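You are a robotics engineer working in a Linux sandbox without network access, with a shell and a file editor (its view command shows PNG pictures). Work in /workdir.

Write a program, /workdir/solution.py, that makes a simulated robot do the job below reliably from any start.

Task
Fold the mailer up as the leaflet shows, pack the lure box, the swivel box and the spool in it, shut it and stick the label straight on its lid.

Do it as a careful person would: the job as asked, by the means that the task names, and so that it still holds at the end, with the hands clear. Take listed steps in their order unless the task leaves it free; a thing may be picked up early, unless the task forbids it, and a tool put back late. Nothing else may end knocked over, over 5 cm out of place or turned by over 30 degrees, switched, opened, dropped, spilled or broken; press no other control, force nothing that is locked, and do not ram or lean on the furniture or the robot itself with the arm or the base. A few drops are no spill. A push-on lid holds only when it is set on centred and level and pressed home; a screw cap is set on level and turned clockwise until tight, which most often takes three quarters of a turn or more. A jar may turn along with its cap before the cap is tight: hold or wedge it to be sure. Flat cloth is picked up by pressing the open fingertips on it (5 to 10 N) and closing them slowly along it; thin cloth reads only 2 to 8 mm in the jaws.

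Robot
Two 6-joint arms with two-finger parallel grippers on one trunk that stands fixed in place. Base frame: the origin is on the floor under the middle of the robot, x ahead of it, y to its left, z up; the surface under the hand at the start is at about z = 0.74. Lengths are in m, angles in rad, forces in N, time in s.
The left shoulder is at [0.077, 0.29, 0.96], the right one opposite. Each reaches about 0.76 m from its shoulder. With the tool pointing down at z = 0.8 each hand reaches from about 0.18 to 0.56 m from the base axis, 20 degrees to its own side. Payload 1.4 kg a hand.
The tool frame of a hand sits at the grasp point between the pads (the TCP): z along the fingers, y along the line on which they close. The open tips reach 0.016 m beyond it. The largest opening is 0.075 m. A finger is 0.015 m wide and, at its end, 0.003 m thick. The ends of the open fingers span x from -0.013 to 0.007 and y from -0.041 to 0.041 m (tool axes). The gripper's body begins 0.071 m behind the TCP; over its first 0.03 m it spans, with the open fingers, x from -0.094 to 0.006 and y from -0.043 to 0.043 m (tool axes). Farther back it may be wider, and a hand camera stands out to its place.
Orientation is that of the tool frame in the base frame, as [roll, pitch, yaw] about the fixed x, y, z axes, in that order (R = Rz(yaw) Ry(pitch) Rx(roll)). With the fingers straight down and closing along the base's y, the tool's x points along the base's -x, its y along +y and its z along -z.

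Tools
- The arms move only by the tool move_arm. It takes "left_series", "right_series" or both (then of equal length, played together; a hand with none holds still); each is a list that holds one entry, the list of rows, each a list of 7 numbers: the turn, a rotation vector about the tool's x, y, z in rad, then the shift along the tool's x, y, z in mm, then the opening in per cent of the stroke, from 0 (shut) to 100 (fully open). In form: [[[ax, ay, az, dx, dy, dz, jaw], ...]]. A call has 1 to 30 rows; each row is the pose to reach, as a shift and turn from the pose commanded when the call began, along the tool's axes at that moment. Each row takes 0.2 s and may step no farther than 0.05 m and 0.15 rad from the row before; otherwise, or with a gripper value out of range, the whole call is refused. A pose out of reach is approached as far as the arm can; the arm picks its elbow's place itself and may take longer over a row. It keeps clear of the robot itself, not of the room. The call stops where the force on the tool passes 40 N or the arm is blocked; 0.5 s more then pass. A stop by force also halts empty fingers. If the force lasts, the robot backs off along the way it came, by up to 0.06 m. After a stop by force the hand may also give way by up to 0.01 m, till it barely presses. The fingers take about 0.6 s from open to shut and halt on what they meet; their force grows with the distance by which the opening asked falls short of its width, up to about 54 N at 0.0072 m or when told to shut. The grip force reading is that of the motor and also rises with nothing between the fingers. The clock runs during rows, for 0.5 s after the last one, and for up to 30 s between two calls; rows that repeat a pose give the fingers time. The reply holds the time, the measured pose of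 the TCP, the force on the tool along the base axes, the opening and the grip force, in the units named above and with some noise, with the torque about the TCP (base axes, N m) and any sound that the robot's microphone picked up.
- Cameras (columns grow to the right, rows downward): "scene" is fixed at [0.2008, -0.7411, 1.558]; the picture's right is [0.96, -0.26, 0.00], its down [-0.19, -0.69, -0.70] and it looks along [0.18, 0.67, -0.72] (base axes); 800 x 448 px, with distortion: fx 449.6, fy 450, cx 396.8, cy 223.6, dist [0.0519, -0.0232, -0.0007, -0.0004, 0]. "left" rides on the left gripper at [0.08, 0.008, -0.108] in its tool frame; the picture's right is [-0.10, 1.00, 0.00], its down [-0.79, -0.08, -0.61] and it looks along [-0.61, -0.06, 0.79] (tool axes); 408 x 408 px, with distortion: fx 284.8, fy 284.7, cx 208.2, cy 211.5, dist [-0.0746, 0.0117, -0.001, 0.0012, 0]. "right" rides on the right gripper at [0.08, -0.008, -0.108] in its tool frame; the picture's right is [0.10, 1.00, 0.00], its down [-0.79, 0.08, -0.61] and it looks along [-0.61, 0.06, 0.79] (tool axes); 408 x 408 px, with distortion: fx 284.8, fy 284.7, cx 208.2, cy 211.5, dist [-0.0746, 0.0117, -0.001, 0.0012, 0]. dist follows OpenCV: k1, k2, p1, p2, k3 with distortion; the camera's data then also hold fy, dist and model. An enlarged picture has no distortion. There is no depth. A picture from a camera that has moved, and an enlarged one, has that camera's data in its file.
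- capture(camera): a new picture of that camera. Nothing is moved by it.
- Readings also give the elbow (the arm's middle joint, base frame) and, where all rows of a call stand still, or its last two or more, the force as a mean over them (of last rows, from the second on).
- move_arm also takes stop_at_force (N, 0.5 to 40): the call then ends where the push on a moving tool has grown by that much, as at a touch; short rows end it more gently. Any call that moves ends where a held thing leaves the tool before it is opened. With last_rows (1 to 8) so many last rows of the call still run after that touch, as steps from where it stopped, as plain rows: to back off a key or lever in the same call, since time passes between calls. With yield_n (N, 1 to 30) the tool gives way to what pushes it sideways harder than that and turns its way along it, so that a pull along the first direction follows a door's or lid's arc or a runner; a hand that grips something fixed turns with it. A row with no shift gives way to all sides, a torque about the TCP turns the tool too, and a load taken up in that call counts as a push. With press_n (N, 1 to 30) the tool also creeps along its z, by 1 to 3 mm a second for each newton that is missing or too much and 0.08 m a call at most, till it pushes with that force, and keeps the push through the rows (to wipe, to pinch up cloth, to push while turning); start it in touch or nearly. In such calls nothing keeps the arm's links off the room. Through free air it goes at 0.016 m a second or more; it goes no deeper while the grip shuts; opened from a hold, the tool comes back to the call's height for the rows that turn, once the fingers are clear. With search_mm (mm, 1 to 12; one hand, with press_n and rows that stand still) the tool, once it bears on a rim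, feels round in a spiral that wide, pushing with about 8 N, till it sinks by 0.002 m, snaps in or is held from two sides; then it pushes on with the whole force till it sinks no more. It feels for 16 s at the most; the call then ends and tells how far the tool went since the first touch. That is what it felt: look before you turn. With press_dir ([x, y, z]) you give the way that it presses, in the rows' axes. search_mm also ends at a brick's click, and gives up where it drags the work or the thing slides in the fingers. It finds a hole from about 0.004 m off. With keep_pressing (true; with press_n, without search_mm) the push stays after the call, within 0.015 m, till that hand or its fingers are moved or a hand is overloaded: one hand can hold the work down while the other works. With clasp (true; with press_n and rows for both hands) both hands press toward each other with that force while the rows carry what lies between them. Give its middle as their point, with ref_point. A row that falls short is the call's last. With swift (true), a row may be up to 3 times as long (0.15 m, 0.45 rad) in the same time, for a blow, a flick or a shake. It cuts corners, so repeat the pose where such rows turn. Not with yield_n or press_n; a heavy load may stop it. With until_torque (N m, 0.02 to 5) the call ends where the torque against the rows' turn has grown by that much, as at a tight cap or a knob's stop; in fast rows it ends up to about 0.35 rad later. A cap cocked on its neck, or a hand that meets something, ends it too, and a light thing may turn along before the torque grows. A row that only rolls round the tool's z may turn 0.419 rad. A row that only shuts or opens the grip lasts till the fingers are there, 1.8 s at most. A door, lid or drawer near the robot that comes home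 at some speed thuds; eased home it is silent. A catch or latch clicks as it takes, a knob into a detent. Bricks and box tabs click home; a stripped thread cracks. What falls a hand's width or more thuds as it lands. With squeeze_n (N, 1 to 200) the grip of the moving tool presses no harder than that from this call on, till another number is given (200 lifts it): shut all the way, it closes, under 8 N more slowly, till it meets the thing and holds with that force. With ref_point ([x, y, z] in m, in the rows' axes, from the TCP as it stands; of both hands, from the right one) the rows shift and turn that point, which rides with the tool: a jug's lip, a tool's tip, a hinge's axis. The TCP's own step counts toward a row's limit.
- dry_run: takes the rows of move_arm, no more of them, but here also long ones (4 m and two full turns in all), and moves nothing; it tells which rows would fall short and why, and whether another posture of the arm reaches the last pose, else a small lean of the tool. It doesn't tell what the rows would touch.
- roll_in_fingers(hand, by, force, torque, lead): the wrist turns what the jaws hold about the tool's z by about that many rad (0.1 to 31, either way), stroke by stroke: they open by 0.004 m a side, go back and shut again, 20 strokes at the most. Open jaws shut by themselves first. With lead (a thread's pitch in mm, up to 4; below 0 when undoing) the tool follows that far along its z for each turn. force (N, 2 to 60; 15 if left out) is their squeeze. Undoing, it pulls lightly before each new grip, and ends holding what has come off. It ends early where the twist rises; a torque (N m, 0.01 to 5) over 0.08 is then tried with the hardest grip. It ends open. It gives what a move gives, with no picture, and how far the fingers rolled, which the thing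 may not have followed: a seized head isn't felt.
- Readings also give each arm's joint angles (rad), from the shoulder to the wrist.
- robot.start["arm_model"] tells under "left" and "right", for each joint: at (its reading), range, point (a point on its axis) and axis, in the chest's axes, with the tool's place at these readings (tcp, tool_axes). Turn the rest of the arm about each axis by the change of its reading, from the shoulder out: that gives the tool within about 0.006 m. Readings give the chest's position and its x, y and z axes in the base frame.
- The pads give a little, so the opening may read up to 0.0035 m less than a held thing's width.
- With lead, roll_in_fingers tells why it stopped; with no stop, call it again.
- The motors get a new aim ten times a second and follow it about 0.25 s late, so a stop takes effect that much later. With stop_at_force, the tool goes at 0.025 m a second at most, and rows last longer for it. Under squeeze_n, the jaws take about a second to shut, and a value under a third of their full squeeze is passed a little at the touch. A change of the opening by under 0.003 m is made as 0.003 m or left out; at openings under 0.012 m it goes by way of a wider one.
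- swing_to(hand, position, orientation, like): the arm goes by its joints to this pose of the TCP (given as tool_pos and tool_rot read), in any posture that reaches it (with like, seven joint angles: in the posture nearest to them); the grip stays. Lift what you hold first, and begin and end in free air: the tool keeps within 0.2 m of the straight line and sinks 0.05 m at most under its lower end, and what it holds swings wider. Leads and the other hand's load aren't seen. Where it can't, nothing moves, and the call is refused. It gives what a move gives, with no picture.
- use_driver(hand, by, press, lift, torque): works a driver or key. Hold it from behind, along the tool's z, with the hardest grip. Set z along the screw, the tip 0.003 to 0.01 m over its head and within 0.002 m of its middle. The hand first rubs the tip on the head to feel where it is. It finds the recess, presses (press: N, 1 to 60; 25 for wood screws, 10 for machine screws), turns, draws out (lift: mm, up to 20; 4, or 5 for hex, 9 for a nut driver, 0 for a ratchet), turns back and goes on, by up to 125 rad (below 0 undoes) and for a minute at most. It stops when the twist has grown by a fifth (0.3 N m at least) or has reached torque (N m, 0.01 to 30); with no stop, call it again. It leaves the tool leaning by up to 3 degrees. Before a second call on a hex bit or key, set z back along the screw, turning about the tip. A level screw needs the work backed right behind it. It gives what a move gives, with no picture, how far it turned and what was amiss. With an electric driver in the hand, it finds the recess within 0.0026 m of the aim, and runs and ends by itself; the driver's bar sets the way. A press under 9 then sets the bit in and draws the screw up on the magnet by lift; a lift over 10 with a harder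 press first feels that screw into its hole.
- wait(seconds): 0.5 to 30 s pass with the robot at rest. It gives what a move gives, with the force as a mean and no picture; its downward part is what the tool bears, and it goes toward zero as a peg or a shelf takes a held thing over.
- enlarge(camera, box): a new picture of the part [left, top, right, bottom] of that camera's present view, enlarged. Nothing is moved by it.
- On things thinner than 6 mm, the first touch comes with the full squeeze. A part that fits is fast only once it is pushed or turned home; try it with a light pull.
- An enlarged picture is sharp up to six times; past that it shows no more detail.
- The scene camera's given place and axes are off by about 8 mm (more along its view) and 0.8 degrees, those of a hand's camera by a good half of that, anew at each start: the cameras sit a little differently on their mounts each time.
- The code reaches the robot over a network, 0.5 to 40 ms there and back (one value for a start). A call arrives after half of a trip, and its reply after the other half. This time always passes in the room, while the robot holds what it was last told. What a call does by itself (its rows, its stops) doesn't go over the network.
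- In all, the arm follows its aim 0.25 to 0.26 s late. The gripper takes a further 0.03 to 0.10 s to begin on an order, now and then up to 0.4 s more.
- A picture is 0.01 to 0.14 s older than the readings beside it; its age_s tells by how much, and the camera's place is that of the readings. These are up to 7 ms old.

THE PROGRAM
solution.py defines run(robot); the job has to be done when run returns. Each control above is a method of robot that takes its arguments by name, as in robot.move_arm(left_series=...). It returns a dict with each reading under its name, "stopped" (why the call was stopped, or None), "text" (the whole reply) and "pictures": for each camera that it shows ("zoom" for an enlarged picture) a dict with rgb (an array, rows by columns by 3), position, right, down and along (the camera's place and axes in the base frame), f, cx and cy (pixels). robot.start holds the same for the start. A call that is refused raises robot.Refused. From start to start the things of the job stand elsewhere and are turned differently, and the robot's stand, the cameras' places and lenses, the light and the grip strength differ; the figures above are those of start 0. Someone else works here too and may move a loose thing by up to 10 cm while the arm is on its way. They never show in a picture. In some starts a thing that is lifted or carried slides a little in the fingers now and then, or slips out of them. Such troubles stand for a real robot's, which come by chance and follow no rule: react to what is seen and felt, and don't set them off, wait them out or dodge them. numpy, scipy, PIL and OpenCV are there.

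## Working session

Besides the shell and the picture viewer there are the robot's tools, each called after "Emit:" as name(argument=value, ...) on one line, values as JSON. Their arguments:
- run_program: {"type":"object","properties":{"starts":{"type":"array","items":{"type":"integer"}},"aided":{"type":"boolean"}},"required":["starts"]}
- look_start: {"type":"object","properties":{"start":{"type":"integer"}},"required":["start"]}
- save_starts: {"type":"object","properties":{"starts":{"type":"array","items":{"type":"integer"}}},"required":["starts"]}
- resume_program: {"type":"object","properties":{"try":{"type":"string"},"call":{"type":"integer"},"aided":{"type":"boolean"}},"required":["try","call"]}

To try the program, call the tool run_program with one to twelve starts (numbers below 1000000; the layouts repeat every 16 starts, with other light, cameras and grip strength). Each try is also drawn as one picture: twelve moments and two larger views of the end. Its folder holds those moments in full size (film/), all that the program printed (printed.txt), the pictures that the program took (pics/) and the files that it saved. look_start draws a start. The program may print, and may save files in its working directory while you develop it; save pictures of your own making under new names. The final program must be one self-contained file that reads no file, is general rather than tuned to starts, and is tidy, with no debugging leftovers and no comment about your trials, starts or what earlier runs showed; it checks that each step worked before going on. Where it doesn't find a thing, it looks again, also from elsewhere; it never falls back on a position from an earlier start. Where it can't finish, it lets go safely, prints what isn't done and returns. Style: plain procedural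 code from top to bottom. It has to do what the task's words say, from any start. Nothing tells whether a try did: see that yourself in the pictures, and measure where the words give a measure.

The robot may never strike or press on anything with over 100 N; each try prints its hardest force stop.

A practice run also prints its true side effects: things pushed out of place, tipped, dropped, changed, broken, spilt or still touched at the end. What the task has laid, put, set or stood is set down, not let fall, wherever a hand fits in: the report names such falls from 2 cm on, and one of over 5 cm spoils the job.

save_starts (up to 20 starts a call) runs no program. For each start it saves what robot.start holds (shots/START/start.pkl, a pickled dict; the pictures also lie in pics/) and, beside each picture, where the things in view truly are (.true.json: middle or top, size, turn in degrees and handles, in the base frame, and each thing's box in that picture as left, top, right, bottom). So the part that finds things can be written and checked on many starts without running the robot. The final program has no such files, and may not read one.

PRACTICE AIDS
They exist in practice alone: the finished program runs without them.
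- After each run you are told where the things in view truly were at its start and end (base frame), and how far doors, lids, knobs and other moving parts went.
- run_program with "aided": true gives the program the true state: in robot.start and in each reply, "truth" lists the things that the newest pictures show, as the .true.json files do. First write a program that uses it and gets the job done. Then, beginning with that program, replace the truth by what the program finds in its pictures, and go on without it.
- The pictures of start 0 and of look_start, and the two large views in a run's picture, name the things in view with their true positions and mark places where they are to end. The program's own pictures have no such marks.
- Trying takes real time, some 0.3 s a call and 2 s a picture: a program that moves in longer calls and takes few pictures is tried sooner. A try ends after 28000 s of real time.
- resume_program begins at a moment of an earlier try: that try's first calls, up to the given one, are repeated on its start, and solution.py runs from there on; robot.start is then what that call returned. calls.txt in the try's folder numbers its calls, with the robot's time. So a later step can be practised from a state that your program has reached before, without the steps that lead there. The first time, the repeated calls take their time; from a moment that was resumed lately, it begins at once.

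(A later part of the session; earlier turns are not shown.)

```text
truly, parts that move: mailer right lid wing turns from 90 (shut) to 0 (open) degrees: 0 at the start, 0 to 39.7 on the way, 17.7 at the end; mailer lid turns from 90 (shut) to 0 (open) degrees: -0 at the start, -0.9 to 19.1 on the way, 3.3 at the end; mailer tuck flap turns from 90 (shut) to 0 (open) degrees: -0 at the start, -1 to 0.1 on the way, -1 at the end; mailer right back ear turns from 90 (shut) to 0 (open) degrees: 0 at the start, -0.3 to 123.7 on the way, 89.4 at the end; mailer back wall turns from 90 (shut) to 0 (open) degrees: -0 at the start, -0 to 89.2 on the way, 89.2 at the end; mailer right outer wall turns from 90 (shut) to 0 (open) degrees: -0 at the start, -0 to 89.9 on the way, 89.7 at the end; mailer right wall top turns from 90 (shut) to 0 (open) degrees: 0 at the start, 0 to 90 on the way, 83.2 at the end; mailer left lid wing turns from 90 (shut) to 0 (open) degrees: 0 at the start, 0 to 0.3 on the way, 0.1 at the end
1534 s; == fold 253 484 | FAILED pack the swivel box was not found ['packing:2092', 'pack:1687', 'seek:986', 'need:915']

start 20: the program ran to its end; ended at 173 s after 101 calls; force stops 0; side effects: tackle mailer back is still touched; picture: runs/075_start20/film.png
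truly, at the start (base frame, m): mailer middle [0.404, -0.016, 0.741], turned -53.0 degrees; lure box middle [0.395, 0.323, 0.748], turned 23.0 degrees; mailer inside top [0.407, -0.014, 0.743], turned -53.0 degrees; swivel box middle [0.53, 0.267, 0.748], turned -169.0 degrees; spool middle [0.555, 0.473, 0.748], turned -144.0 degrees; label middle [0.421, -0.354, 0.815], turned -108.0 degrees; mailer front wall middle [0.337, -0.066, 0.741], turned to -0.0 degrees (shut 90.0, open 0.0); mailer right front ear middle [0.405, -0.154, 0.741], turned to -0.0 degrees (shut 90.0, open 0.0); mailer left front ear middle [0.272, 0.023, 0.741], turned to -0.0 degrees (shut 90.0, open 0.0); mailer left inner wall middle [0.279, 0.151, 0.741], turned to -0.0 degrees (shut 90.0, open 0.0); mailer right outer wall middle [0.482, -0.12, 0.741], turned to -0.0 degrees (shut 90.0, open 0.0); mailer left wall top middle [0.302, 0.12, 0.741], turned to -0.0 degrees (shut 90.0, open 0.0); mailer left back ear middle [0.404, 0.122, 0.741], turned to 0.0 degrees (shut 90.0, open 0.0); mailer left outer wall middle [0.326, 0.088, 0.741], turned to -0.0 degrees (shut 90.0, open 0.0); mailer right wall top middle [0.506, -0.152, 0.741], turned to 0.0 degrees (shut 90.0, open 0.0); mailer back wall middle [0.472, 0.034, 0.741], turned to -0.0 degrees (shut 90.0, open 0.0)
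truly, at the end (base frame, m): mailer middle [0.455, 0.073, 0.742], turned -91.0 degrees; lure box middle [0.347, 0.514, 0.748], turned 38.0 degrees; mailer inside top [0.459, 0.073, 0.743], turned -91.0 degrees; swivel box middle [0.432, 0.438, 0.748], turned -159.0 degrees; spool middle [0.555, 0.473, 0.748], turned -144.0 degrees; label middle [0.421, -0.354, 0.815], turned -108.0 degrees; mailer back wall middle [0.539, 0.072, 0.741], turned to -0.0 degrees (shut 90.0, open 0.0); mailer right back ear middle [0.535, -0.039, 0.742], turned to 0.2 degrees (shut 90.0, open 0.0); mailer lid middle [0.621, 0.071, 0.742], turned to 0.1 degrees (shut 90.0, open 0.0); mailer right lid wing middle [0.618, -0.038, 0.742], turned to 0.2 degrees (shut 90.0, open 0.0); mailer right outer wall middle [0.452, -0.057, 0.742], turned to 0.0 degrees (shut 90.0, open 0.0); mailer tuck flap middle [0.7, 0.069, 0.742], turned to 0.0 degrees (shut 90.0, open 0.0); mailer left back ear middle [0.539, 0.183, 0.742], turned to 0.1 degrees (shut 90.0, open 0.0); mailer left lid wing middle [0.621, 0.179, 0.742], turned to 0.0 degrees (shut 90.0, open 0.0); mailer right inner wall middle [0.451, -0.135, 0.742], turned to 0.0 degrees (shut 90.0, open 0.0); mailer front wall middle [0.371, 0.075, 0.742], turned to 0.0 degrees (shut 90.0, open 0.0)
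truly, parts that move: mailer front wall turns from 90 (shut) to 0 (open) degrees: -0 at the start, -0 to -0 on the way, 0 at the end; mailer right front ear turns from 90 (shut) to 0 (open) degrees: -0 at the start, -0 to -0 on the way, -0 at the end; mailer left front ear turns from 90 (shut) to 0 (open) degrees: -0 at the start, -0 to -0 on the way, 0 at the end; mailer left inner wall turns from 90 (shut) to 0 (open) degrees: -0 at the start, -0 to -0 on the way, 0 at the end; mailer right outer wall turns from 90 (shut) to 0 (open) degrees: -0 at the start, -0 to -0 on the way, 0 at the end; mailer left wall top turns from 90 (shut) to 0 (open) degrees: -0 at the start, -0 to -0 on the way, 0 at the end; mailer left back ear turns from 90 (shut) to 0 (open) degrees: 0 at the start, 0 to 0.1 on the way, 0.1 at the end; mailer left outer wall turns from 90 (shut) to 0 (open) degrees: -0 at the start, -0 to -0 on the way, -0 at the end
427 s; == slid 91 164 | FAILED fold a move was cut short ['fold_up:1580', 'tip_up_front:1397', 'hold:941', 'go:919', 'need:915']

start 21: the program ran to its end; ended at 836 s after 446 calls; force stops 0; side effects: tackle mailer lid is still touched; picture: runs/075_start21/film.png
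truly, at the start (base frame, m): mailer middle [0.428, -0.165, 0.741], turned -49.0 degrees; lure box middle [0.413, 0.133, 0.748], turned -22.0 degrees; mailer inside top [0.431, -0.163, 0.743], turned -49.0 degrees; swivel box middle [0.598, 0.122, 0.748], turned 15.0 degrees; spool middle [0.527, 0.292, 0.748], turned 44.0 degrees; label middle [0.396, -0.541, 0.815], turned -66.0 degrees; mailer front wall middle [0.365, -0.22, 0.741], turned to -0.0 degrees (shut 90.0, open 0.0); mailer left inner wall middle [0.293, -0.007, 0.741], turned to 0.0 degrees (shut 90.0, open 0.0); mailer left wall top middle [0.318, -0.036, 0.741], turned to 0.0 degrees (shut 90.0, open 0.0); mailer left front ear middle [0.294, -0.135, 0.741], turned to -0.0 degrees (shut 90.0, open 0.0); mailer right front ear middle [0.438, -0.303, 0.741], turned to -0.0 degrees (shut 90.0, open 0.0); mailer left outer wall middle [0.344, -0.066, 0.741], turned to -0.0 degrees (shut 90.0, open 0.0); mailer left back ear middle [0.419, -0.027, 0.741], turned to 0.0 degrees (shut 90.0, open 0.0); mailer right outer wall middle [0.513, -0.264, 0.741], turned to -0.0 degrees (shut 90.0, open 0.0); mailer left lid wing middle [0.483, 0.024, 0.741], turned to 0.0 degrees (shut 90.0, open 0.0); mailer back wall middle [0.492, -0.11, 0.741], turned to -0.0 degrees (shut 90.0, open 0.0)
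truly, at the end (base frame, m): mailer middle [0.351, -0.168, 0.741], turned -24.0 degrees; label middle [0.396, -0.541, 0.815], turned -66.0 degrees; mailer lid middle [0.351, -0.168, 0.817], turned to 86.2 degrees (shut 90.0, open 0.0); mailer left wall top middle [0.269, -0.132, 0.815], turned to 81.1 degrees (shut 90.0, open 0.0); mailer left lid wing middle [0.277, -0.135, 0.79], turned to 90.4 degrees (shut 90.0, open 0.0); mailer left inner wall middle [0.272, -0.134, 0.78], turned to 98.3 degrees (shut 90.0, open 0.0); mailer back wall middle [0.37, -0.126, 0.778], turned to 91.1 degrees (shut 90.0, open 0.0); mailer left outer wall middle [0.266, -0.131, 0.778], turned to 89.7 degrees (shut 90.0, open 0.0); mailer left front ear middle [0.258, -0.156, 0.776], turned to 89.4 degrees (shut 90.0, open 0.0); mailer front wall middle [0.332, -0.211, 0.778], turned to 91.1 degrees (shut 90.0, open 0.0); mailer tuck flap middle [0.324, -0.231, 0.795], turned to 47.7 degrees (shut 90.0, open 0.0); mailer right wall top middle [0.434, -0.205, 0.815], turned to 89.7 degrees (shut 90.0, open 0.0); mailer right lid wing middle [0.426, -0.201, 0.79], turned to 91.8 degrees (shut 90.0, open 0.0); mailer right inner wall middle [0.43, -0.203, 0.779], turned to 89.7 degrees (shut 90.0, open 0.0); mailer right outer wall middle [0.437, -0.206, 0.778], turned to 89.6 degrees (shut 90.0, open 0.0); mailer right front ear middle [0.423, -0.228, 0.776], turned to 89.4 degrees (shut 90.0, open 0.0)
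truly, parts that move: mailer front wall turns from 90 (shut) to 0 (open) degrees: -0 at the start, -0 to 91.1 on the way, 91.1 at the end; mailer left inner wall turns from 90 (shut) to 0 (open) degrees: 0 at the start, 0 to 107.9 on the way, 98.3 at the end; mailer left wall top turns from 90 (shut) to 0 (open) degrees: 0 at the start, 0 to 90.3 on the way, 81.1 at the end; mailer left front ear turns from 90 (shut) to 0 (open) degrees: -0 at the start, -0 to 166.2 on the way, 89.4 at the end; mailer right front ear turns from 90 (shut) to 0 (open) degrees: -0 at the start, -0 to 166.7 on the way, 89.4 at the end; mailer left outer wall turns from 90 (shut) to 0 (open) degrees: -0 at the start, -0 to 89.9 on the way, 89.7 at the end; mailer left back ear turns from 90 (shut) to 0 (open) degrees: 0 at the start, -1.1 to 127.6 on the way, 89.4 at the end; mailer right outer wall turns from 90 (shut) to 0 (open) degrees: -0 at the start, -0 to 90.3 on the way, 89.6 at the end
2328 s; == T 349 692 | FAILED shut a move was cut short ['shut_lid:1840', 'press_lid:1776', 'follow:923', 'need:915']

start 23: the program ran to its end; ended at 586 s after 300 calls; force stops 0; side effects: none; picture: runs/075_start23/film.png
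truly, at the start (base frame, m): mailer middle [0.538, -0.045, 0.741], turned 93.0 degrees; lure box middle [0.337, 0.262, 0.748], turned 108.0 degrees; mailer inside top [0.534, -0.045, 0.743], turned 93.0 degrees; swivel box middle [0.433, 0.248, 0.748], turned -110.0 degrees; spool middle [0.616, 0.317, 0.748], turned 53.0 degrees; label middle [0.435, -0.435, 0.815], turned -57.0 degrees; mailer right lid wing middle [0.368, 0.055, 0.741], turned to 0.0 degrees (shut 90.0, open 0.0); mailer tuck flap middle [0.293, -0.057, 0.741], turned to -0.0 degrees (shut 90.0, open 0.0); mailer right back ear middle [0.45, 0.062, 0.741], turned to 0.0 degrees (shut 90.0, open 0.0); mailer right inner wall middle [0.528, 0.164, 0.741], turned to 0.0 degrees (shut 90.0, open 0.0); mailer lid middle [0.371, -0.053, 0.741], turned to -0.0 degrees (shut 90.0, open 0.0); mailer right wall top middle [0.53, 0.125, 0.741], turned to 0.0 degrees (shut 90.0, open 0.0); mailer left lid wing middle [0.378, -0.161, 0.741], turned to 0.0 degrees (shut 90.0, open 0.0); mailer right outer wall middle [0.531, 0.085, 0.741], turned to -0.0 degrees (shut 90.0, open 0.0); mailer back wall middle [0.453, -0.049, 0.741], turned to -0.0 degrees (shut 90.0, open 0.0); mailer left back ear middle [0.46, -0.16, 0.741], turned to 0.0 degrees (shut 90.0, open 0.0)
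truly, at the end (base frame, m): mailer middle [0.452, -0.05, 0.741], turned -68.0 degrees; swivel box middle [0.446, -0.012, 0.751], turned -157.0 degrees; spool middle [0.443, -0.074, 0.751], turned 17.0 degrees; label middle [0.435, -0.435, 0.815], turned -57.0 degrees; mailer lid middle [0.496, -0.033, 0.86], turned to 0.8 degrees (shut 90.0, open 0.0); mailer tuck flap middle [0.495, -0.033, 0.939], turned to -1.0 degrees (shut 90.0, open 0.0); mailer right wall top middle [0.486, -0.134, 0.815], turned to 79.9 degrees (shut 90.0, open 0.0); mailer right lid wing middle [0.527, -0.135, 0.859], turned to 20.8 degrees (shut 90.0, open 0.0); mailer front wall middle [0.408, -0.068, 0.778], turned to 90.3 degrees (shut 90.0, open 0.0); mailer right inner wall middle [0.485, -0.13, 0.78], turned to 99.5 degrees (shut 90.0, open 0.0); mailer right front ear middle [0.462, -0.144, 0.776], turned to 89.4 degrees (shut 90.0, open 0.0); mailer back wall middle [0.496, -0.032, 0.778], turned to 90.0 degrees (shut 90.0, open 0.0); mailer left wall top middle [0.418, 0.033, 0.815], turned to 82.6 degrees (shut 90.0, open 0.0); mailer right outer wall middle [0.488, -0.137, 0.778], turned to 89.7 degrees (shut 90.0, open 0.0); mailer left lid wing middle [0.454, 0.068, 0.859], turned to 0.1 degrees (shut 90.0, open 0.0); mailer left inner wall middle [0.419, 0.03, 0.78], turned to 96.7 degrees (shut 90.0, open 0.0)
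truly, parts that move: mailer right lid wing turns from 90 (shut) to 0 (open) degrees: 0 at the start, 0 to 46.3 on the way, 20.8 at the end; mailer tuck flap turns from 90 (shut) to 0 (open) degrees: -0 at the start, -1.5 to 0.1 on the way, -1 at the end; mailer right back ear turns from 90 (shut) to 0 (open) degrees: 0 at the start, -2.1 to 125.7 on the way, 89.4 at the end; mailer right inner wall turns from 90 (shut) to 0 (open) degrees: 0 at the start, -0.1 to 112 on the way, 99.5 at the end; mailer lid turns from 90 (shut) to 0 (open) degrees: -0 at the start, -1.4 to 0.8 on the way, 0.8 at the end; mailer right wall top turns from 90 (shut) to 0 (open) degrees: 0 at the start, 0 to 90 on the way, 79.9 at the end; mailer left lid wing turns from 90 (shut) to 0 (open) degrees: 0 at the start, 0 to 0.1 on the way, 0.1 at the end; mailer right outer wall turns from 90 (shut) to 0 (open) degrees: -0 at the start, -0 to 90 on the way, 89.7 at the end
1661 s; == fold 262 521 | FAILED pack a move was cut short ['packing:2092', 'pack:1682', 'go:919', 'need:915']

start 25: the program ran to its end; ended at 817 s after 424 calls; force stops 0; side effects: tackle mailer lid is still touched; picture: runs/075_start25/film.png
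truly, at the start (base frame, m): mailer middle [0.454, 0.016, 0.741], turned -62.0 degrees; lure box middle [0.375, 0.309, 0.748], turned -74.0 degrees; mailer inside top [0.458, 0.018, 0.743], turned -62.0 degrees; swivel box middle [0.678, 0.296, 0.748], turned -179.0 degrees; spool middle [0.677, 0.446, 0.748], turned 167.0 degrees; label middle [0.435, -0.378, 0.815], turned -94.0 degrees; mailer front wall middle [0.38, -0.023, 0.741], turned to -0.0 degrees (shut 90.0, open 0.0); mailer left front ear middle [0.329, 0.075, 0.741], turned to -0.0 degrees (shut 90.0, open 0.0); mailer right front ear middle [0.433, -0.121, 0.741], turned to -0.0 degrees (shut 90.0, open 0.0); mailer left inner wall middle [0.356, 0.2, 0.741], turned to 0.0 degrees (shut 90.0, open 0.0); mailer left wall top middle [0.374, 0.166, 0.741], turned to 0.0 degrees (shut 90.0, open 0.0); mailer left outer wall middle [0.393, 0.131, 0.741], turned to -0.0 degrees (shut 90.0, open 0.0); mailer right outer wall middle [0.515, -0.099, 0.741], turned to -0.0 degrees (shut 90.0, open 0.0); mailer right wall top middle [0.534, -0.134, 0.741], turned to 0.0 degrees (shut 90.0, open 0.0); mailer left back ear middle [0.475, 0.153, 0.741], turned to 0.0 degrees (shut 90.0, open 0.0); mailer back wall middle [0.528, 0.056, 0.741], turned to -0.0 degrees (shut 90.0, open 0.0)
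truly, at the end (base frame, m): mailer middle [0.422, -0.072, 0.741], turned -20.0 degrees; label middle [0.435, -0.378, 0.815], turned -94.0 degrees; mailer lid middle [0.423, -0.069, 0.831], turned to 68.3 degrees (shut 90.0, open 0.0); mailer left wall top middle [0.337, -0.04, 0.815], turned to 81.1 degrees (shut 90.0, open 0.0); mailer left lid wing middle [0.343, -0.047, 0.805], turned to 89.6 degrees (shut 90.0, open 0.0); mailer tuck flap middle [0.399, -0.132, 0.824], turned to 63.4 degrees (shut 90.0, open 0.0); mailer back wall middle [0.438, -0.028, 0.778], turned to 91.0 degrees (shut 90.0, open 0.0); mailer left inner wall middle [0.341, -0.042, 0.78], turned to 98.3 degrees (shut 90.0, open 0.0); mailer front wall middle [0.405, -0.116, 0.778], turned to 90.7 degrees (shut 90.0, open 0.0); mailer left outer wall middle [0.334, -0.039, 0.778], turned to 89.7 degrees (shut 90.0, open 0.0); mailer right lid wing middle [0.497, -0.105, 0.806], turned to 90.4 degrees (shut 90.0, open 0.0); mailer right wall top middle [0.506, -0.103, 0.814], turned to 90.7 degrees (shut 90.0, open 0.0); mailer right inner wall middle [0.503, -0.102, 0.779], turned to 88.7 degrees (shut 90.0, open 0.0); mailer right outer wall middle [0.509, -0.104, 0.778], turned to 89.6 degrees (shut 90.0, open 0.0); label feeder middle [0.485, -0.381, 0.777], turned -94.0 degrees
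truly, parts that move: mailer front wall turns from 90 (shut) to 0 (open) degrees: -0 at the start, -0.2 to 91.1 on the way, 90.7 at the end; mailer left front ear turns from 90 (shut) to 0 (open) degrees: -0 at the start, -0 to 165.1 on the way, 89.4 at the end; mailer right front ear turns from 90 (shut) to 0 (open) degrees: -0 at the start, -0 to 167.2 on the way, 89.4 at the end; mailer left inner wall turns from 90 (shut) to 0 (open) degrees: 0 at the start, 0 to 112.6 on the way, 98.3 at the end; mailer left wall top turns from 90 (shut) to 0 (open) degrees: 0 at the start, 0 to 91.9 on the way, 81.1 at the end; mailer left outer wall turns from 90 (shut) to 0 (open) degrees: -0 at the start, -0 to 90 on the way, 89.7 at the end; mailer right outer wall turns from 90 (shut) to 0 (open) degrees: -0 at the start, -0 to 90.1 on the way, 89.6 at the end; mailer right wall top turns from 90 (shut) to 0 (open) degrees: 0 at the start, 0 to 92.9 on the way, 90.7 at the end
2149 s; == T 361 713 | FAILED shut a move was cut short ['shut_lid:1842', 'tuck_in:1763', 'follow:923', 'need:915']

start 27: the program ran to its end; ended at 199 s after 111 calls; force stops 0; side effects: tackle mailer back is still touched; picture: runs/075_start27/film.png
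truly, at the start (base frame, m): mailer middle [0.464, -0.08, 0.741], turned 133.0 degrees; lure box middle [0.46, 0.147, 0.748], turned -136.0 degrees; mailer inside top [0.461, -0.083, 0.743], turned 133.0 degrees; swivel box middle [0.447, 0.373, 0.748], turned 174.0 degrees; spool middle [0.69, 0.203, 0.748], turned 169.0 degrees; label middle [0.515, -0.387, 0.815], turned -68.0 degrees; mailer right lid wing middle [0.269, -0.113, 0.741], turned to -0.0 degrees (shut 90.0, open 0.0); mailer right back ear middle [0.328, -0.055, 0.741], turned to 0.0 degrees (shut 90.0, open 0.0); mailer lid middle [0.342, -0.193, 0.741], turned to -0.0 degrees (shut 90.0, open 0.0); mailer back wall middle [0.402, -0.138, 0.741], turned to -0.0 degrees (shut 90.0, open 0.0); mailer tuck flap middle [0.284, -0.247, 0.741], turned to -0.0 degrees (shut 90.0, open 0.0); mailer right outer wall middle [0.376, 0.015, 0.741], turned to -0.0 degrees (shut 90.0, open 0.0); mailer right wall top middle [0.349, 0.044, 0.741], turned to -0.0 degrees (shut 90.0, open 0.0); mailer left lid wing middle [0.417, -0.272, 0.741], turned to 0.0 degrees (shut 90.0, open 0.0); mailer right inner wall middle [0.322, 0.073, 0.741], turned to -0.0 degrees (shut 90.0, open 0.0); mailer left back ear middle [0.479, -0.218, 0.741], turned to 0.0 degrees (shut 90.0, open 0.0)
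truly, at the end (base frame, m): mailer middle [0.475, 0.063, 0.742], turned -95.0 degrees; lure box middle [0.584, 0.414, 0.748], turned -168.0 degrees; mailer inside top [0.479, 0.063, 0.743], turned -95.0 degrees; swivel box middle [0.447, 0.373, 0.748], turned 174.0 degrees; spool middle [0.49, 0.493, 0.748], turned 168.0 degrees; label middle [0.515, -0.387, 0.815], turned -68.0 degrees; mailer back wall middle [0.559, 0.055, 0.741], turned to -0.0 degrees (shut 90.0, open 0.0); mailer right back ear middle [0.547, -0.055, 0.742], turned to 0.3 degrees (shut 90.0, open 0.0); mailer right lid wing middle [0.63, -0.06, 0.742], turned to 0.2 degrees (shut 90.0, open 0.0); mailer lid middle [0.641, 0.048, 0.742], turned to 0.2 degrees (shut 90.0, open 0.0); mailer right outer wall middle [0.463, -0.067, 0.742], turned to 0.0 degrees (shut 90.0, open 0.0); mailer right wall top middle [0.46, -0.106, 0.742], turned to 0.1 degrees (shut 90.0, open 0.0); mailer tuck flap middle [0.719, 0.041, 0.742], turned to 0.1 degrees (shut 90.0, open 0.0); mailer left back ear middle [0.567, 0.166, 0.742], turned to 0.1 degrees (shut 90.0, open 0.0); mailer left lid wing middle [0.649, 0.156, 0.742], turned to 0.1 degrees (shut 90.0, open 0.0); mailer right inner wall middle [0.457, -0.145, 0.742], turned to 0.0 degrees (shut 90.0, open 0.0)
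truly, parts that move: mailer right lid wing turns from 90 (shut) to 0 (open) degrees: -0 at the start, -0 to 0.2 on the way, 0.2 at the end; mailer right back ear turns from 90 (shut) to 0 (open) degrees: 0 at the start, 0 to 0.3 on the way, 0.3 at the end; mailer lid turns from 90 (shut) to 0 (open) degrees: -0 at the start, -0 to 0.2 on the way, 0.2 at the end; mailer back wall turns from 90 (shut) to 0 (open) degrees: -0 at the start, -0 to -0 on the way, -0 at the end; mailer tuck flap turns from 90 (shut) to 0 (open) degrees: -0 at the start, -0 to 0.1 on the way, 0.1 at the end; mailer right outer wall turns from 90 (shut) to 0 (open) degrees: -0 at the start, -0 to -0 on the way, 0 at the end; mailer right wall top turns from 90 (shut) to 0 (open) degrees: -0 at the start, -0 to 0.1 on the way, 0.1 at the end; mailer left lid wing turns from 90 (shut) to 0 (open) degrees: 0 at the start, 0 to 0.1 on the way, 0.1 at the end
468 s; == slid 101 189 | FAILED fold a move was cut short ['fold_up:1580', 'tip_up_front:1397', 'hold:941', 'go:919', 'need:915']

start 28: the program ran to its end; ended at 1095 s after 570 calls; force stops 0; side effects: tackle mailer lid is still touched; picture: runs/075_start28/film.png
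truly, at the start (base frame, m): mailer middle [0.422, -0.01, 0.741], turned -121.0 degrees; lure box middle [0.414, 0.343, 0.748], turned 18.0 degrees; mailer inside top [0.426, -0.012, 0.743], turned -121.0 degrees; swivel box middle [0.518, 0.367, 0.748], turned -161.0 degrees; spool middle [0.338, 0.221, 0.748], turned 131.0 degrees; label middle [0.492, -0.314, 0.815], turned -64.0 degrees; mailer left front ear middle [0.41, 0.128, 0.741], turned to -0.0 degrees (shut 90.0, open 0.0); mailer front wall middle [0.351, 0.034, 0.741], turned to -0.0 degrees (shut 90.0, open 0.0); mailer left outer wall middle [0.49, 0.101, 0.741], turned to -0.0 degrees (shut 90.0, open 0.0); mailer left wall top middle [0.511, 0.135, 0.741], turned to 0.0 degrees (shut 90.0, open 0.0); mailer left inner wall middle [0.531, 0.168, 0.741], turned to 0.0 degrees (shut 90.0, open 0.0); mailer right inner wall middle [0.313, -0.188, 0.741], turned to 0.0 degrees (shut 90.0, open 0.0); label feeder middle [0.537, -0.292, 0.777], turned -64.0 degrees; mailer right wall top middle [0.334, -0.155, 0.741], turned to 0.0 degrees (shut 90.0, open 0.0); mailer left back ear middle [0.55, 0.042, 0.741], turned to 0.0 degrees (shut 90.0, open 0.0); mailer right front ear middle [0.294, -0.061, 0.741], turned to -0.0 degrees (shut 90.0, open 0.0)
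truly, at the end (base frame, m): mailer middle [0.426, -0.023, 0.741], turned -16.0 degrees; label middle [0.492, -0.314, 0.815], turned -64.0 degrees; mailer lid middle [0.426, -0.023, 0.821], turned to 80.8 degrees (shut 90.0, open 0.0); mailer left wall top middle [0.339, 0.002, 0.815], turned to 79.7 degrees (shut 90.0, open 0.0); mailer left lid wing middle [0.347, -0.002, 0.795], turned to 91.0 degrees (shut 90.0, open 0.0); mailer tuck flap middle [0.407, -0.089, 0.805], turned to 51.4 degrees (shut 90.0, open 0.0); mailer back wall middle [0.439, 0.022, 0.778], turned to 91.0 degrees (shut 90.0, open 0.0); mailer left inner wall middle [0.343, 0.001, 0.78], turned to 99.7 degrees (shut 90.0, open 0.0); mailer front wall middle [0.413, -0.068, 0.778], turned to 90.8 degrees (shut 90.0, open 0.0); mailer left outer wall middle [0.336, 0.003, 0.778], turned to 89.7 degrees (shut 90.0, open 0.0); mailer right wall top middle [0.512, -0.048, 0.815], turned to 89.6 degrees (shut 90.0, open 0.0); mailer right lid wing middle [0.504, -0.048, 0.795], turned to 90.0 degrees (shut 90.0, open 0.0); mailer right inner wall middle [0.509, -0.047, 0.779], turned to 89.8 degrees (shut 90.0, open 0.0); mailer right outer wall middle [0.516, -0.049, 0.778], turned to 89.6 degrees (shut 90.0, open 0.0); label feeder middle [0.537, -0.292, 0.777], turned -64.0 degrees
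truly, parts that move: mailer left front ear turns from 90 (shut) to 0 (open) degrees: -0 at the start, -0 to 168.7 on the way, 89.4 at the end; mailer front wall turns from 90 (shut) to 0 (open) degrees: -0 at the start, -0.6 to 91 on the way, 90.8 at the end; mailer left outer wall turns from 90 (shut) to 0 (open) degrees: -0 at the start, -0 to 90 on the way, 89.7 at the end; mailer left wall top turns from 90 (shut) to 0 (open) degrees: 0 at the start, 0 to 89.4 on the way, 79.7 at the end; mailer left inner wall turns from 90 (shut) to 0 (open) degrees: 0 at the start, 0 to 110.8 on the way, 99.7 at the end; mailer right inner wall turns from 90 (shut) to 0 (open) degrees: 0 at the start, -0.1 to 111.5 on the way, 89.8 at the end; mailer right wall top turns from 90 (shut) to 0 (open) degrees: 0 at the start, -0.2 to 90.6 on the way, 89.6 at the end; mailer left back ear turns from 90 (shut) to 0 (open) degrees: 0 at the start, -1.5 to 128.3 on the way, 89.4 at the end
2878 s; == T 483 954 | FAILED shut a move was cut short ['shut_lid:1842', 'tuck_in:1766', 'follow:923', 'need:915']

start 29: the program ran to its end; ended at 874 s after 456 calls; force stops 0; side effects: none; picture: runs/075_start29/film.png
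truly, at the start (base frame, m): mailer middle [0.461, 0.057, 0.741], turned -154.0 degrees; lure box middle [0.36, 0.432, 0.748], turned -47.0 degrees; mailer inside top [0.462, 0.054, 0.743], turned -154.0 degrees; swivel box middle [0.325, 0.223, 0.748], turned -114.0 degrees; spool middle [0.622, 0.305, 0.748], turned -128.0 degrees; label middle [0.33, -0.387, 0.815], turned -100.0 degrees; mailer right wall top middle [0.308, -0.017, 0.741], turned to 0.0 degrees (shut 90.0, open 0.0); mailer right back ear middle [0.397, -0.065, 0.741], turned to 0.0 degrees (shut 90.0, open 0.0); mailer right inner wall middle [0.273, -0.034, 0.741], turned to 0.0 degrees (shut 90.0, open 0.0); mailer right outer wall middle [0.344, 0.0, 0.741], turned to -0.0 degrees (shut 90.0, open 0.0); mailer right lid wing middle [0.435, -0.138, 0.741], turned to 0.0 degrees (shut 90.0, open 0.0); mailer front wall middle [0.424, 0.133, 0.741], turned to -0.0 degrees (shut 90.0, open 0.0); mailer right front ear middle [0.325, 0.083, 0.741], turned to -0.0 degrees (shut 90.0, open 0.0); mailer back wall middle [0.497, -0.018, 0.741], turned to -0.0 degrees (shut 90.0, open 0.0); mailer left front ear middle [0.524, 0.18, 0.741], turned to -0.0 degrees (shut 90.0, open 0.0); mailer lid middle [0.533, -0.092, 0.741], turned to -0.0 degrees (shut 90.0, open 0.0)
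truly, at the end (base frame, m): mailer middle [0.354, -0.112, 0.741], turned -25.0 degrees; label middle [0.33, -0.387, 0.815], turned -100.0 degrees; mailer tuck flap middle [0.329, -0.166, 0.859], turned to 54.2 degrees (shut 90.0, open 0.0); mailer lid middle [0.357, -0.104, 0.842], turned to 52.2 degrees (shut 90.0, open 0.0); mailer left lid wing middle [0.277, -0.083, 0.82], turned to 90.5 degrees (shut 90.0, open 0.0); mailer left wall top middle [0.272, -0.075, 0.815], turned to 81.5 degrees (shut 90.0, open 0.0); mailer left inner wall middle [0.275, -0.077, 0.78], turned to 97.9 degrees (shut 90.0, open 0.0); mailer front wall middle [0.334, -0.155, 0.778], turned to 90.8 degrees (shut 90.0, open 0.0); mailer left outer wall middle [0.269, -0.074, 0.778], turned to 89.7 degrees (shut 90.0, open 0.0); mailer right lid wing middle [0.426, -0.151, 0.82], turned to 89.6 degrees (shut 90.0, open 0.0); mailer back wall middle [0.373, -0.07, 0.778], turned to 91.0 degrees (shut 90.0, open 0.0); mailer left back ear middle [0.282, -0.051, 0.776], turned to 89.4 degrees (shut 90.0, open 0.0); mailer right wall top middle [0.436, -0.15, 0.814], turned to 91.3 degrees (shut 90.0, open 0.0); mailer right inner wall middle [0.432, -0.148, 0.779], turned to 88.1 degrees (shut 90.0, open 0.0); mailer right outer wall middle [0.439, -0.151, 0.778], turned to 89.6 degrees (shut 90.0, open 0.0); label feeder middle [0.379, -0.396, 0.777], turned -100.0 degrees
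truly, parts that move: mailer right wall top turns from 90 (shut) to 0 (open) degrees: 0 at the start, -0.1 to 92.3 on the way, 91.3 at the end; mailer right back ear turns from 90 (shut) to 0 (open) degrees: 0 at the start, 0 to 126.6 on the way, 89.4 at the end; mailer right inner wall turns from 90 (shut) to 0 (open) degrees: 0 at the start, -0.1 to 106.7 on the way, 88.1 at the end; mailer right outer wall turns from 90 (shut) to 0 (open) degrees: -0 at the start, -0 to 90.2 on the way, 89.6 at the end; mailer right lid wing turns from 90 (shut) to 0 (open) degrees: 0 at the start, 0 to 163.5 on the way, 89.6 at the end; mailer front wall turns from 90 (shut) to 0 (open) degrees: -0 at the start, -0.7 to 91.1 on the way, 90.8 at the end; mailer right front ear turns from 90 (shut) to 0 (open) degrees: -0 at the start, -0 to 167 on the way, 89.4 at the end; mailer back wall turns from 90 (shut) to 0 (open) degrees: -0 at the start, -0 to 91.1 on the way, 91 at the end
2312 s; == T 365 724 | FAILED shut the lid is not shut ['shut_lid:1843']

start 30: the program ran to its end; ended at 521 s after 275 calls; force stops 0; side effects: tackle mailer front is still touched; tackle mailer left inner is still touched; picture: runs/075_start30/film.png
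truly, at the start (base frame, m): mailer middle [0.412, -0.145, 0.741], turned -86.0 degrees; lure box middle [0.366, 0.184, 0.748], turned 83.0 degrees; mailer inside top [0.416, -0.144, 0.743], turned -86.0 degrees; swivel box middle [0.439, 0.241, 0.748], turned -79.0 degrees; spool middle [0.565, 0.107, 0.748], turned 86.0 degrees; label middle [0.408, -0.506, 0.815], turned -80.0 degrees; mailer right front ear middle [0.338, -0.261, 0.741], turned to -0.0 degrees (shut 90.0, open 0.0); mailer front wall middle [0.329, -0.151, 0.741], turned to -0.0 degrees (shut 90.0, open 0.0); mailer right outer wall middle [0.421, -0.274, 0.741], turned to -0.0 degrees (shut 90.0, open 0.0); mailer right wall top middle [0.424, -0.314, 0.741], turned to 0.0 degrees (shut 90.0, open 0.0); mailer left front ear middle [0.322, -0.04, 0.741], turned to -0.0 degrees (shut 90.0, open 0.0); mailer left inner wall middle [0.397, 0.063, 0.741], turned to 0.0 degrees (shut 90.0, open 0.0); mailer right inner wall middle [0.427, -0.353, 0.741], turned to 0.0 degrees (shut 90.0, open 0.0); mailer left wall top middle [0.4, 0.025, 0.741], turned to 0.0 degrees (shut 90.0, open 0.0); mailer right back ear middle [0.502, -0.249, 0.741], turned to 0.0 degrees (shut 90.0, open 0.0); mailer left outer wall middle [0.403, -0.015, 0.741], turned to -0.0 degrees (shut 90.0, open 0.0)
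truly, at the end (base frame, m): mailer middle [0.467, 0.16, 0.911], turned -101.0 degrees; lure box middle [0.35, 0.228, 0.748], turned 116.0 degrees; spool middle [0.569, 0.237, 0.748], turned 119.0 degrees; label middle [0.408, -0.506, 0.815], turned -80.0 degrees; mailer front wall middle [0.433, 0.166, 0.961], turned to 86.6 degrees (shut 90.0, open 0.0); mailer left front ear middle [0.47, 0.25, 0.956], turned to 89.3 degrees (shut 90.0, open 0.0); mailer left outer wall middle [0.498, 0.248, 0.947], turned to 89.5 degrees (shut 90.0, open 0.0); mailer back wall middle [0.523, 0.148, 0.93], turned to 90.0 degrees (shut 90.0, open 0.0); mailer left wall top middle [0.509, 0.242, 0.982], turned to 83.4 degrees (shut 90.0, open 0.0); mailer lid middle [0.543, 0.142, 1.009], turned to 7.5 degrees (shut 90.0, open 0.0); mailer left lid wing middle [0.559, 0.249, 1.011], turned to 13.4 degrees (shut 90.0, open 0.0); mailer right front ear middle [0.434, 0.074, 0.952], turned to 89.4 degrees (shut 90.0, open 0.0); mailer right outer wall middle [0.461, 0.065, 0.944], turned to 89.7 degrees (shut 90.0, open 0.0); mailer right wall top middle [0.473, 0.065, 0.978], turned to 81.3 degrees (shut 90.0, open 0.0); mailer right lid wing middle [0.513, 0.04, 1.007], turned to 20.6 degrees (shut 90.0, open 0.0); mailer tuck flap middle [0.559, 0.138, 1.086], turned to -1.2 degrees (shut 90.0, open 0.0)
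truly, parts that move: mailer right front ear turns from 90 (shut) to 0 (open) degrees: -0 at the start, -0 to 165.2 on the way, 89.4 at the end; mailer front wall turns from 90 (shut) to 0 (open) degrees: -0 at the start, -0.2 to 91 on the way, 86.6 at the end; mailer right outer wall turns from 90 (shut) to 0 (open) degrees: -0 at the start, -0 to 90 on the way, 89.7 at the end; mailer right wall top turns from 90 (shut) to 0 (open) degrees: 0 at the start, 0 to 89.8 on the way, 81.3 at the end; mailer left front ear turns from 90 (shut) to 0 (open) degrees: -0 at the start, -0 to 166.3 on the way, 89.3 at the end; mailer left inner wall turns from 90 (shut) to 0 (open) degrees: 0 at the start, 0 to 109.1 on the way, 96 at the end; mailer right inner wall turns from 90 (shut) to 0 (open) degrees: 0 at the start, 0 to 109.7 on the way, 98.1 at the end; mailer left wall top turns from 90 (shut) to 0 (open) degrees: 0 at the start, 0 to 91.9 on the way, 83.4 at the end
1467 s; == fold 229 447 | FAILED pack the swivel box was not found ['packing:2092', 'pack:1687', 'seek:986', 'need:915']

start 31: the program ran to its end; ended at 806 s after 427 calls; force stops 0; side effects: none; picture: runs/075_start31/film.png
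truly, at the start (base frame, m): mailer middle [0.375, -0.062, 0.741], turned -99.0 degrees; lure box middle [0.56, 0.316, 0.748], turned 125.0 degrees; mailer inside top [0.379, -0.063, 0.743], turned -99.0 degrees; swivel box middle [0.45, 0.324, 0.748], turned 16.0 degrees; spool middle [0.543, 0.095, 0.748], turned 102.0 degrees; label middle [0.34, -0.455, 0.815], turned -110.0 degrees; mailer right front ear middle [0.277, -0.159, 0.741], turned to -0.0 degrees (shut 90.0, open 0.0); mailer front wall middle [0.293, -0.049, 0.741], turned to -0.0 degrees (shut 90.0, open 0.0); mailer left front ear middle [0.311, 0.06, 0.741], turned to -0.0 degrees (shut 90.0, open 0.0); mailer left wall top middle [0.402, 0.106, 0.741], turned to 0.0 degrees (shut 90.0, open 0.0); mailer left inner wall middle [0.408, 0.144, 0.741], turned to 0.0 degrees (shut 90.0, open 0.0); mailer right outer wall middle [0.355, -0.19, 0.741], turned to -0.0 degrees (shut 90.0, open 0.0); mailer left outer wall middle [0.396, 0.066, 0.741], turned to -0.0 degrees (shut 90.0, open 0.0); mailer right wall top middle [0.349, -0.23, 0.741], turned to 0.0 degrees (shut 90.0, open 0.0); mailer right inner wall middle [0.343, -0.268, 0.741], turned to 0.0 degrees (shut 90.0, open 0.0); mailer right back ear middle [0.439, -0.184, 0.741], turned to 0.0 degrees (shut 90.0, open 0.0)
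truly, at the end (base frame, m): mailer middle [0.363, -0.147, 0.741], turned -14.0 degrees; lure box middle [0.374, -0.13, 0.768], turned 163.0 degrees; swivel box middle [0.325, -0.122, 0.751], turned 75.0 degrees; label middle [0.34, -0.455, 0.815], turned -110.0 degrees; mailer left lid wing middle [0.282, -0.131, 0.819], turned to 88.6 degrees (shut 90.0, open 0.0); mailer lid middle [0.366, -0.138, 0.842], turned to 52.8 degrees (shut 90.0, open 0.0); mailer left wall top middle [0.276, -0.124, 0.815], turned to 82.3 degrees (shut 90.0, open 0.0); mailer tuck flap middle [0.349, -0.204, 0.858], turned to 54.0 degrees (shut 90.0, open 0.0); mailer left inner wall middle [0.28, -0.125, 0.78], turned to 97.1 degrees (shut 90.0, open 0.0); mailer left outer wall middle [0.273, -0.123, 0.778], turned to 89.7 degrees (shut 90.0, open 0.0); mailer left front ear middle [0.27, -0.15, 0.776], turned to 89.4 degrees (shut 90.0, open 0.0); mailer back wall middle [0.375, -0.102, 0.778], turned to 91.0 degrees (shut 90.0, open 0.0); mailer right lid wing middle [0.442, -0.173, 0.819], turned to 88.6 degrees (shut 90.0, open 0.0); mailer front wall middle [0.352, -0.192, 0.778], turned to 90.8 degrees (shut 90.0, open 0.0); mailer right wall top middle [0.451, -0.169, 0.815], turned to 90.1 degrees (shut 90.0, open 0.0); mailer right front ear middle [0.444, -0.195, 0.776], turned to 89.4 degrees (shut 90.0, open 0.0)
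truly, parts that move: mailer right front ear turns from 90 (shut) to 0 (open) degrees: -0 at the start, -0 to 165.5 on the way, 89.4 at the end; mailer front wall turns from 90 (shut) to 0 (open) degrees: -0 at the start, -0.3 to 91.1 on the way, 90.8 at the end; mailer left front ear turns from 90 (shut) to 0 (open) degrees: -0 at the start, -0 to 166.3 on the way, 89.4 at the end; mailer left wall top turns from 90 (shut) to 0 (open) degrees: 0 at the start, 0 to 92.2 on the way, 82.3 at the end; mailer left inner wall turns from 90 (shut) to 0 (open) degrees: 0 at the start, 0 to 109.1 on the way, 97.1 at the end; mailer right outer wall turns from 90 (shut) to 0 (open) degrees: -0 at the start, -0 to 90.2 on the way, 89.6 at the end; mailer left outer wall turns from 90 (shut) to 0 (open) degrees: -0 at the start, -0 to 89.9 on the way, 89.7 at the end; mailer right wall top turns from 90 (shut) to 0 (open) degrees: 0 at the start, -0.1 to 93 on the way, 90.1 at the end
2142 s; == T 334 664 | FAILED shut the lid is not shut ['shut_lid:1843']
```

```bash
cd /workdir; for k in 21 29 31; do echo "--- $k"; sed -n '/== W /,$p' runs/075_start$k/out.txt | cut -c1-200 | sed -E 's/ (F|B|lfe|lbe|lO|lT|lI|rfe|rbe|rO|rT|rI)~?=-?[0-9]+//g' | head -42; done
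```

```text
--- 21
== W 319 641
shift right [463. -18.] -59.99999999999999 ease -37 28
== wings 325 654
  [327] look r 1.00 M(468,-13,-61) err(3,-6,-0.7) Lid=2/2
[331] held: M(471,-25,741,y-62,t0) Lid=2 Tuck=-1 lW=91 rW=92
[-0.2 -0.4 -3.7]
  [333] look l 0.85 M(464,-20,-61) err(-0,1,-0.8) Lid=1/2 Tuck=2/-1
[337] pinched: M(471,-25,742,y-62,t0) lW=91 rW=92
[ 0.8  1.1 -0.2] 0.002
[339] tuck: M(471,-27,742,y-61,t1) Lid=3 Tuck=84 lW=91 rW=92
78 [2.6 3.3 0.4]
  [346] look l 0.87 M(460,-18,-61) err(5,3,-0.6) Lid=3/3 Tuck=39/42
== T 349 692
  [351] look l 0.93 M(467,-21,-61) err(-0,-2,-0.7) Lid=3/3 Tuck=41/42
[355] in: M(473,-27,741,y-62,t0) Lid=43 Tuck=128 lW=91 rW=92
[4.8 2.8 4.3] 0.0394
[358] hooked: M(455,-38,741,y-62,t0) Lid=22 Tuck=70 lW=91 rW=92
[0.7 4.4 0.5] 0.0707
  [361] look l 0.94 M(449,-34,-60) err(-1,0,-1.4) Lid=21/19 Tuck=73/70
[365] in: M(473,-34,741,y-65,t0) Lid=72 Tuck=79 lW=91 rW=92
[12.  -3.5 -9.7] 0.0393
[368] hooked: M(471,-37,741,y-64,t0) Lid=52 Tuck=76 lW=91 rW=92
[ 2.   1.9 -0.5] 0.0707
  [371] look l 0.90 M(462,-33,-64) err(-0,4,0.1) Lid=38/37 Tuck=76/70
[375] in: M(466,-41,741,y-63,t0) Lid=85 Tuck=57 lW=90 rW=92
[13.1  2.7 -8. ] 0.0389
[378] hooked: M(446,-60,741,y-53,t0) Lid=74 Tuck=55 lW=90 rW=92
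[1.1 6.  3.6] 0.0702
  [381] look l 0.83 M(431,-58,-49) err(-1,2,-0.1) Lid=49/46 Tuck=57/55
[386] in: M(434,-68,741,y-48,t0) Lid=85 Tuck=56 lW=90 rW=92
[11.9  6.2 -6.8] 0.0408
[389] hooked: M(417,-93,741,y-40,t0) Lid=74 Tuck=55 lW=90 rW=92
[-1.3  6.1  3.9] 0.0709
  [392] look l 0.82 M(408,-93,-37) err(-3,0,-0.0) Lid=52/49 Tuck=56/55
[397] in: M(409,-101,741,y-38,t0) Lid=84 Tuck=62 lW=90 rW=92
[ 8.6  7.7 -5.7] 0.0388
[400] hooked: M(395,-131,741,y-31,t0) Lid=74 Tuck=58 lW=90 rW=92
[-2.2  5.4  6.5] 0.07
  [403] look l 0.71 M(389,-132,-28) err(-4,1,-0.0) Lid=52/50 Tuck=59/58
[407] in: M(389,-142,741,y-28,t0) Lid=84 Tuck=62 lW=90 rW=92
[ 4.6  8.4 -4.3] 0.0389
[410] hooked: M(372,-159,741,y-25,t0) Lid=65 Tuck=58 lW=90 rW=92
--- 29
== W 335 674
shift right [451. -10.] -72.0 ease -34 23
== wings 341 686
  [343] look r 0.93 M(451,-8,-72) err(-1,-1,-0.4) Lid=1/3
[347] held: M(460,6,742,y-70,t0) Lid=3 Tuck=-1 lW~=91 rW=90
[ 2.3 -2.8 -5.9]
  [349] look l 0.96 M(450,-10,-72) err(-2,2,0.4) Lid=2/3 Tuck=0/-1
[353] pinched: M(460,6,741,y-70,t0) Lid=3 Tuck=-2 lW=91 rW=90
[-0.   0.4  0.7] 0.002
[355] tuck: M(461,5,742,y-71,t0) Lid=9 Tuck=74 lW=91 rW=90
76 [ 0.1  1.6 -0.3]
  [362] look l 0.96 M(451,-9,-72) err(-0,1,-0.4) Lid=7/6 Tuck=35/37
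== T 365 724
  [367] look l 0.99 M(453,-10,-72) err(-2,-1,-0.5) Lid=6/6 Tuck=36/37
[371] in: M(461,5,741,y-71,t0) Lid=48 Tuck=126 lW=91 rW=90
[2.  3.2 5.9] 0.0389
[374] hooked: M(446,-6,741,y-69,t0) Lid=25 Tuck=69 lW=91 rW=90
[-4.9  4.4  6.6] 0.0706
  [377] look l 0.55 M(449,-15,-62) err(-4,-13,-9.3) Lid=32/22 Tuck=42/65
  [379] look l 0.38 M(456,-19,-60) err(-12,-17,-12.1) Lid=36/18 Tuck=45/65
  [381] look l 0.99 M(436,-21,-72) err(-4,1,0.7) Lid=19/18 Tuck=64/65
[385] in: M(461,0,741,y-77,t0) Lid=75 Tuck=69 lW=91 rW=90
[ 13.4  -4.1 -10.5] 0.0406
[388] hooked: M(461,-2,741,y-76,t0) Lid=54 Tuck=70 lW=91 rW=90
[0.9 1.6 1.2] 0.0709
  [391] look l 0.97 M(450,-17,-78) err(-1,1,0.3) Lid=40/38 Tuck=69/68
[395] in: M(460,-3,742,y-76,t1) Lid=85 Tuck=58 lW=91 rW~=90
[11.5  6.8 -3.3] 0.0413
[398] hooked: M(441,-14,741,y-69,t0) Lid=76 Tuck=55 lW=91 rW=90
[-4.1  8.9  7. ] 0.0709
  [401] look l 0.94 M(427,-28,-70) err(-2,2,0.4) Lid=48/47 Tuck=57/55
[405] in: M(430,-16,741,y-64,t0) Lid=86 Tuck=52 lW=91 rW=90
[11.3  1.1 -5. ] 0.0416
[408] hooked: M(420,-23,741,y-60,t0) Lid=78 Tuck=53 lW=91 rW=90
[-1.8  5.8  4.9] 0.0709
  [411] look l 0.92 M(409,-37,-62) err(-1,1,0.7) Lid=51/50 Tuck=55/53
[416] in: M(414,-26,741,y-57,t0) Lid=86 Tuck=52 lW=91 rW=90
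[11.6  3.1 -4.9] 0.0413
[419] hooked: M(401,-37,741,y-51,t0) Lid=78 Tuck=53 lW=91 rW=90
[-0.2  7.7  3.3] 0.0703
  [422] look l 0.94 M(390,-52,-53) err(-3,1,0.2) Lid=53/52 Tuck=54/53
[427] in: M(396,-42,741,y-49,t0) Lid=85 Tuck=56 lW=91 rW=90
--- 31
== W 304 612
shift right [463. -10.] -64.0 ease -34 29
== wings 310 625
  [312] look r 0.98 M(472,-11,-65) err(1,-4,0.7) Lid=2/3
[316] held: M(482,-1,742,y-63,t0) Lid=3 Tuck=-1 lW~=87 rW=88
[ 1.  -3.4 -5.1]
  [318] look l 0.97 M(471,-14,-65) err(-0,-1,0.2) Lid=2/3 Tuck=0/-1
[322] pinched: M(481,-1,742,y-63,t0) Lid=1 Tuck=-1 lW=87 rW=88
[ 0.3 -1.6 -2.1] 0.0021
[324] tuck: M(483,-3,742,y-64,t0) Lid=6 Tuck=80 lW=87 rW=88
78 [0.1 1.8 0.7]
  [331] look l 0.97 M(472,-14,-65) err(2,-2,-0.2) Lid=6/5 Tuck=38/40
== T 334 664
  [336] look l 1.00 M(474,-15,-65) err(-0,-3,-0.3) Lid=6/5 Tuck=39/40
[340] in: M(484,-3,741,y-64,t0) Lid=45 Tuck=126 lW=88 rW=88
[0.9 0.4 7.2] 0.0393
[343] hooked: M(468,-14,742,y-62,t0) Lid=24 Tuck=69 lW=87 rW=88
[-4.5  1.2  5.2] 0.0704
  [346] look l 0.97 M(458,-26,-63) err(-1,-2,-0.2) Lid=21/21 Tuck=69/68
[350] in: M(487,-7,741,y-65,t0) Lid=73 Tuck=76 lW=89 rW=89
[ 9.6 -5.2 -7.8] 0.0409
[353] hooked: M(487,-9,741,y-64,t0) Lid=53 Tuck=73 lW=89 rW=89
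[0.3 1.1 2.1] 0.0702
  [356] look l 0.98 M(474,-22,-66) err(-1,-0,0.3) Lid=38/37 Tuck=72/68
[360] in: M(479,-13,741,y-61,t0) Lid=86 Tuck=55 lW=89 rW~=88
[11.   0.7 -5.4] 0.0416
[363] hooked: M(462,-31,741,y-55,t0) Lid=72 Tuck=54 lW=89 rW=89
[-2.7  6.7  8.7] 0.0708
  [366] look l 0.95 M(444,-46,-54) err(-1,-1,0.5) Lid=49/47 Tuck=55/54
[371] in: M(451,-37,741,y-50,t0) Lid=85 Tuck=56 lW=89 rW=89
[10.8  2.6 -4. ] 0.0398
[374] hooked: M(435,-58,741,y-43,t0) Lid=76 Tuck=54 lW=89 rW=89
[-0.2  5.2  3.8] 0.0708
  [377] look l 0.96 M(420,-73,-43) err(-3,-1,0.3) Lid=52/50 Tuck=55/54
[382] in: M(428,-66,741,y-40,t0) Lid=85 Tuck=60 lW=89 rW=89
[ 9.2  6.5 -2. ] 0.0414
[385] hooked: M(413,-92,741,y-29,t0) Lid=75 Tuck=57 lW=89 rW=89
[-1.5  3.7  6.7] 0.0708
  [388] look l 0.95 M(400,-108,-29) err(-6,0,0.5) Lid=53/52 Tuck=56/57
[392] in: M(406,-107,741,y-23,t0) Lid=85 Tuck=60 lW=89 rW=89
[ 6.3  3.7 -1.8] 0.0414
[395] hooked: M(400,-135,741,y-16,t0) Lid=68 Tuck=57 lW=89 rW=89
```

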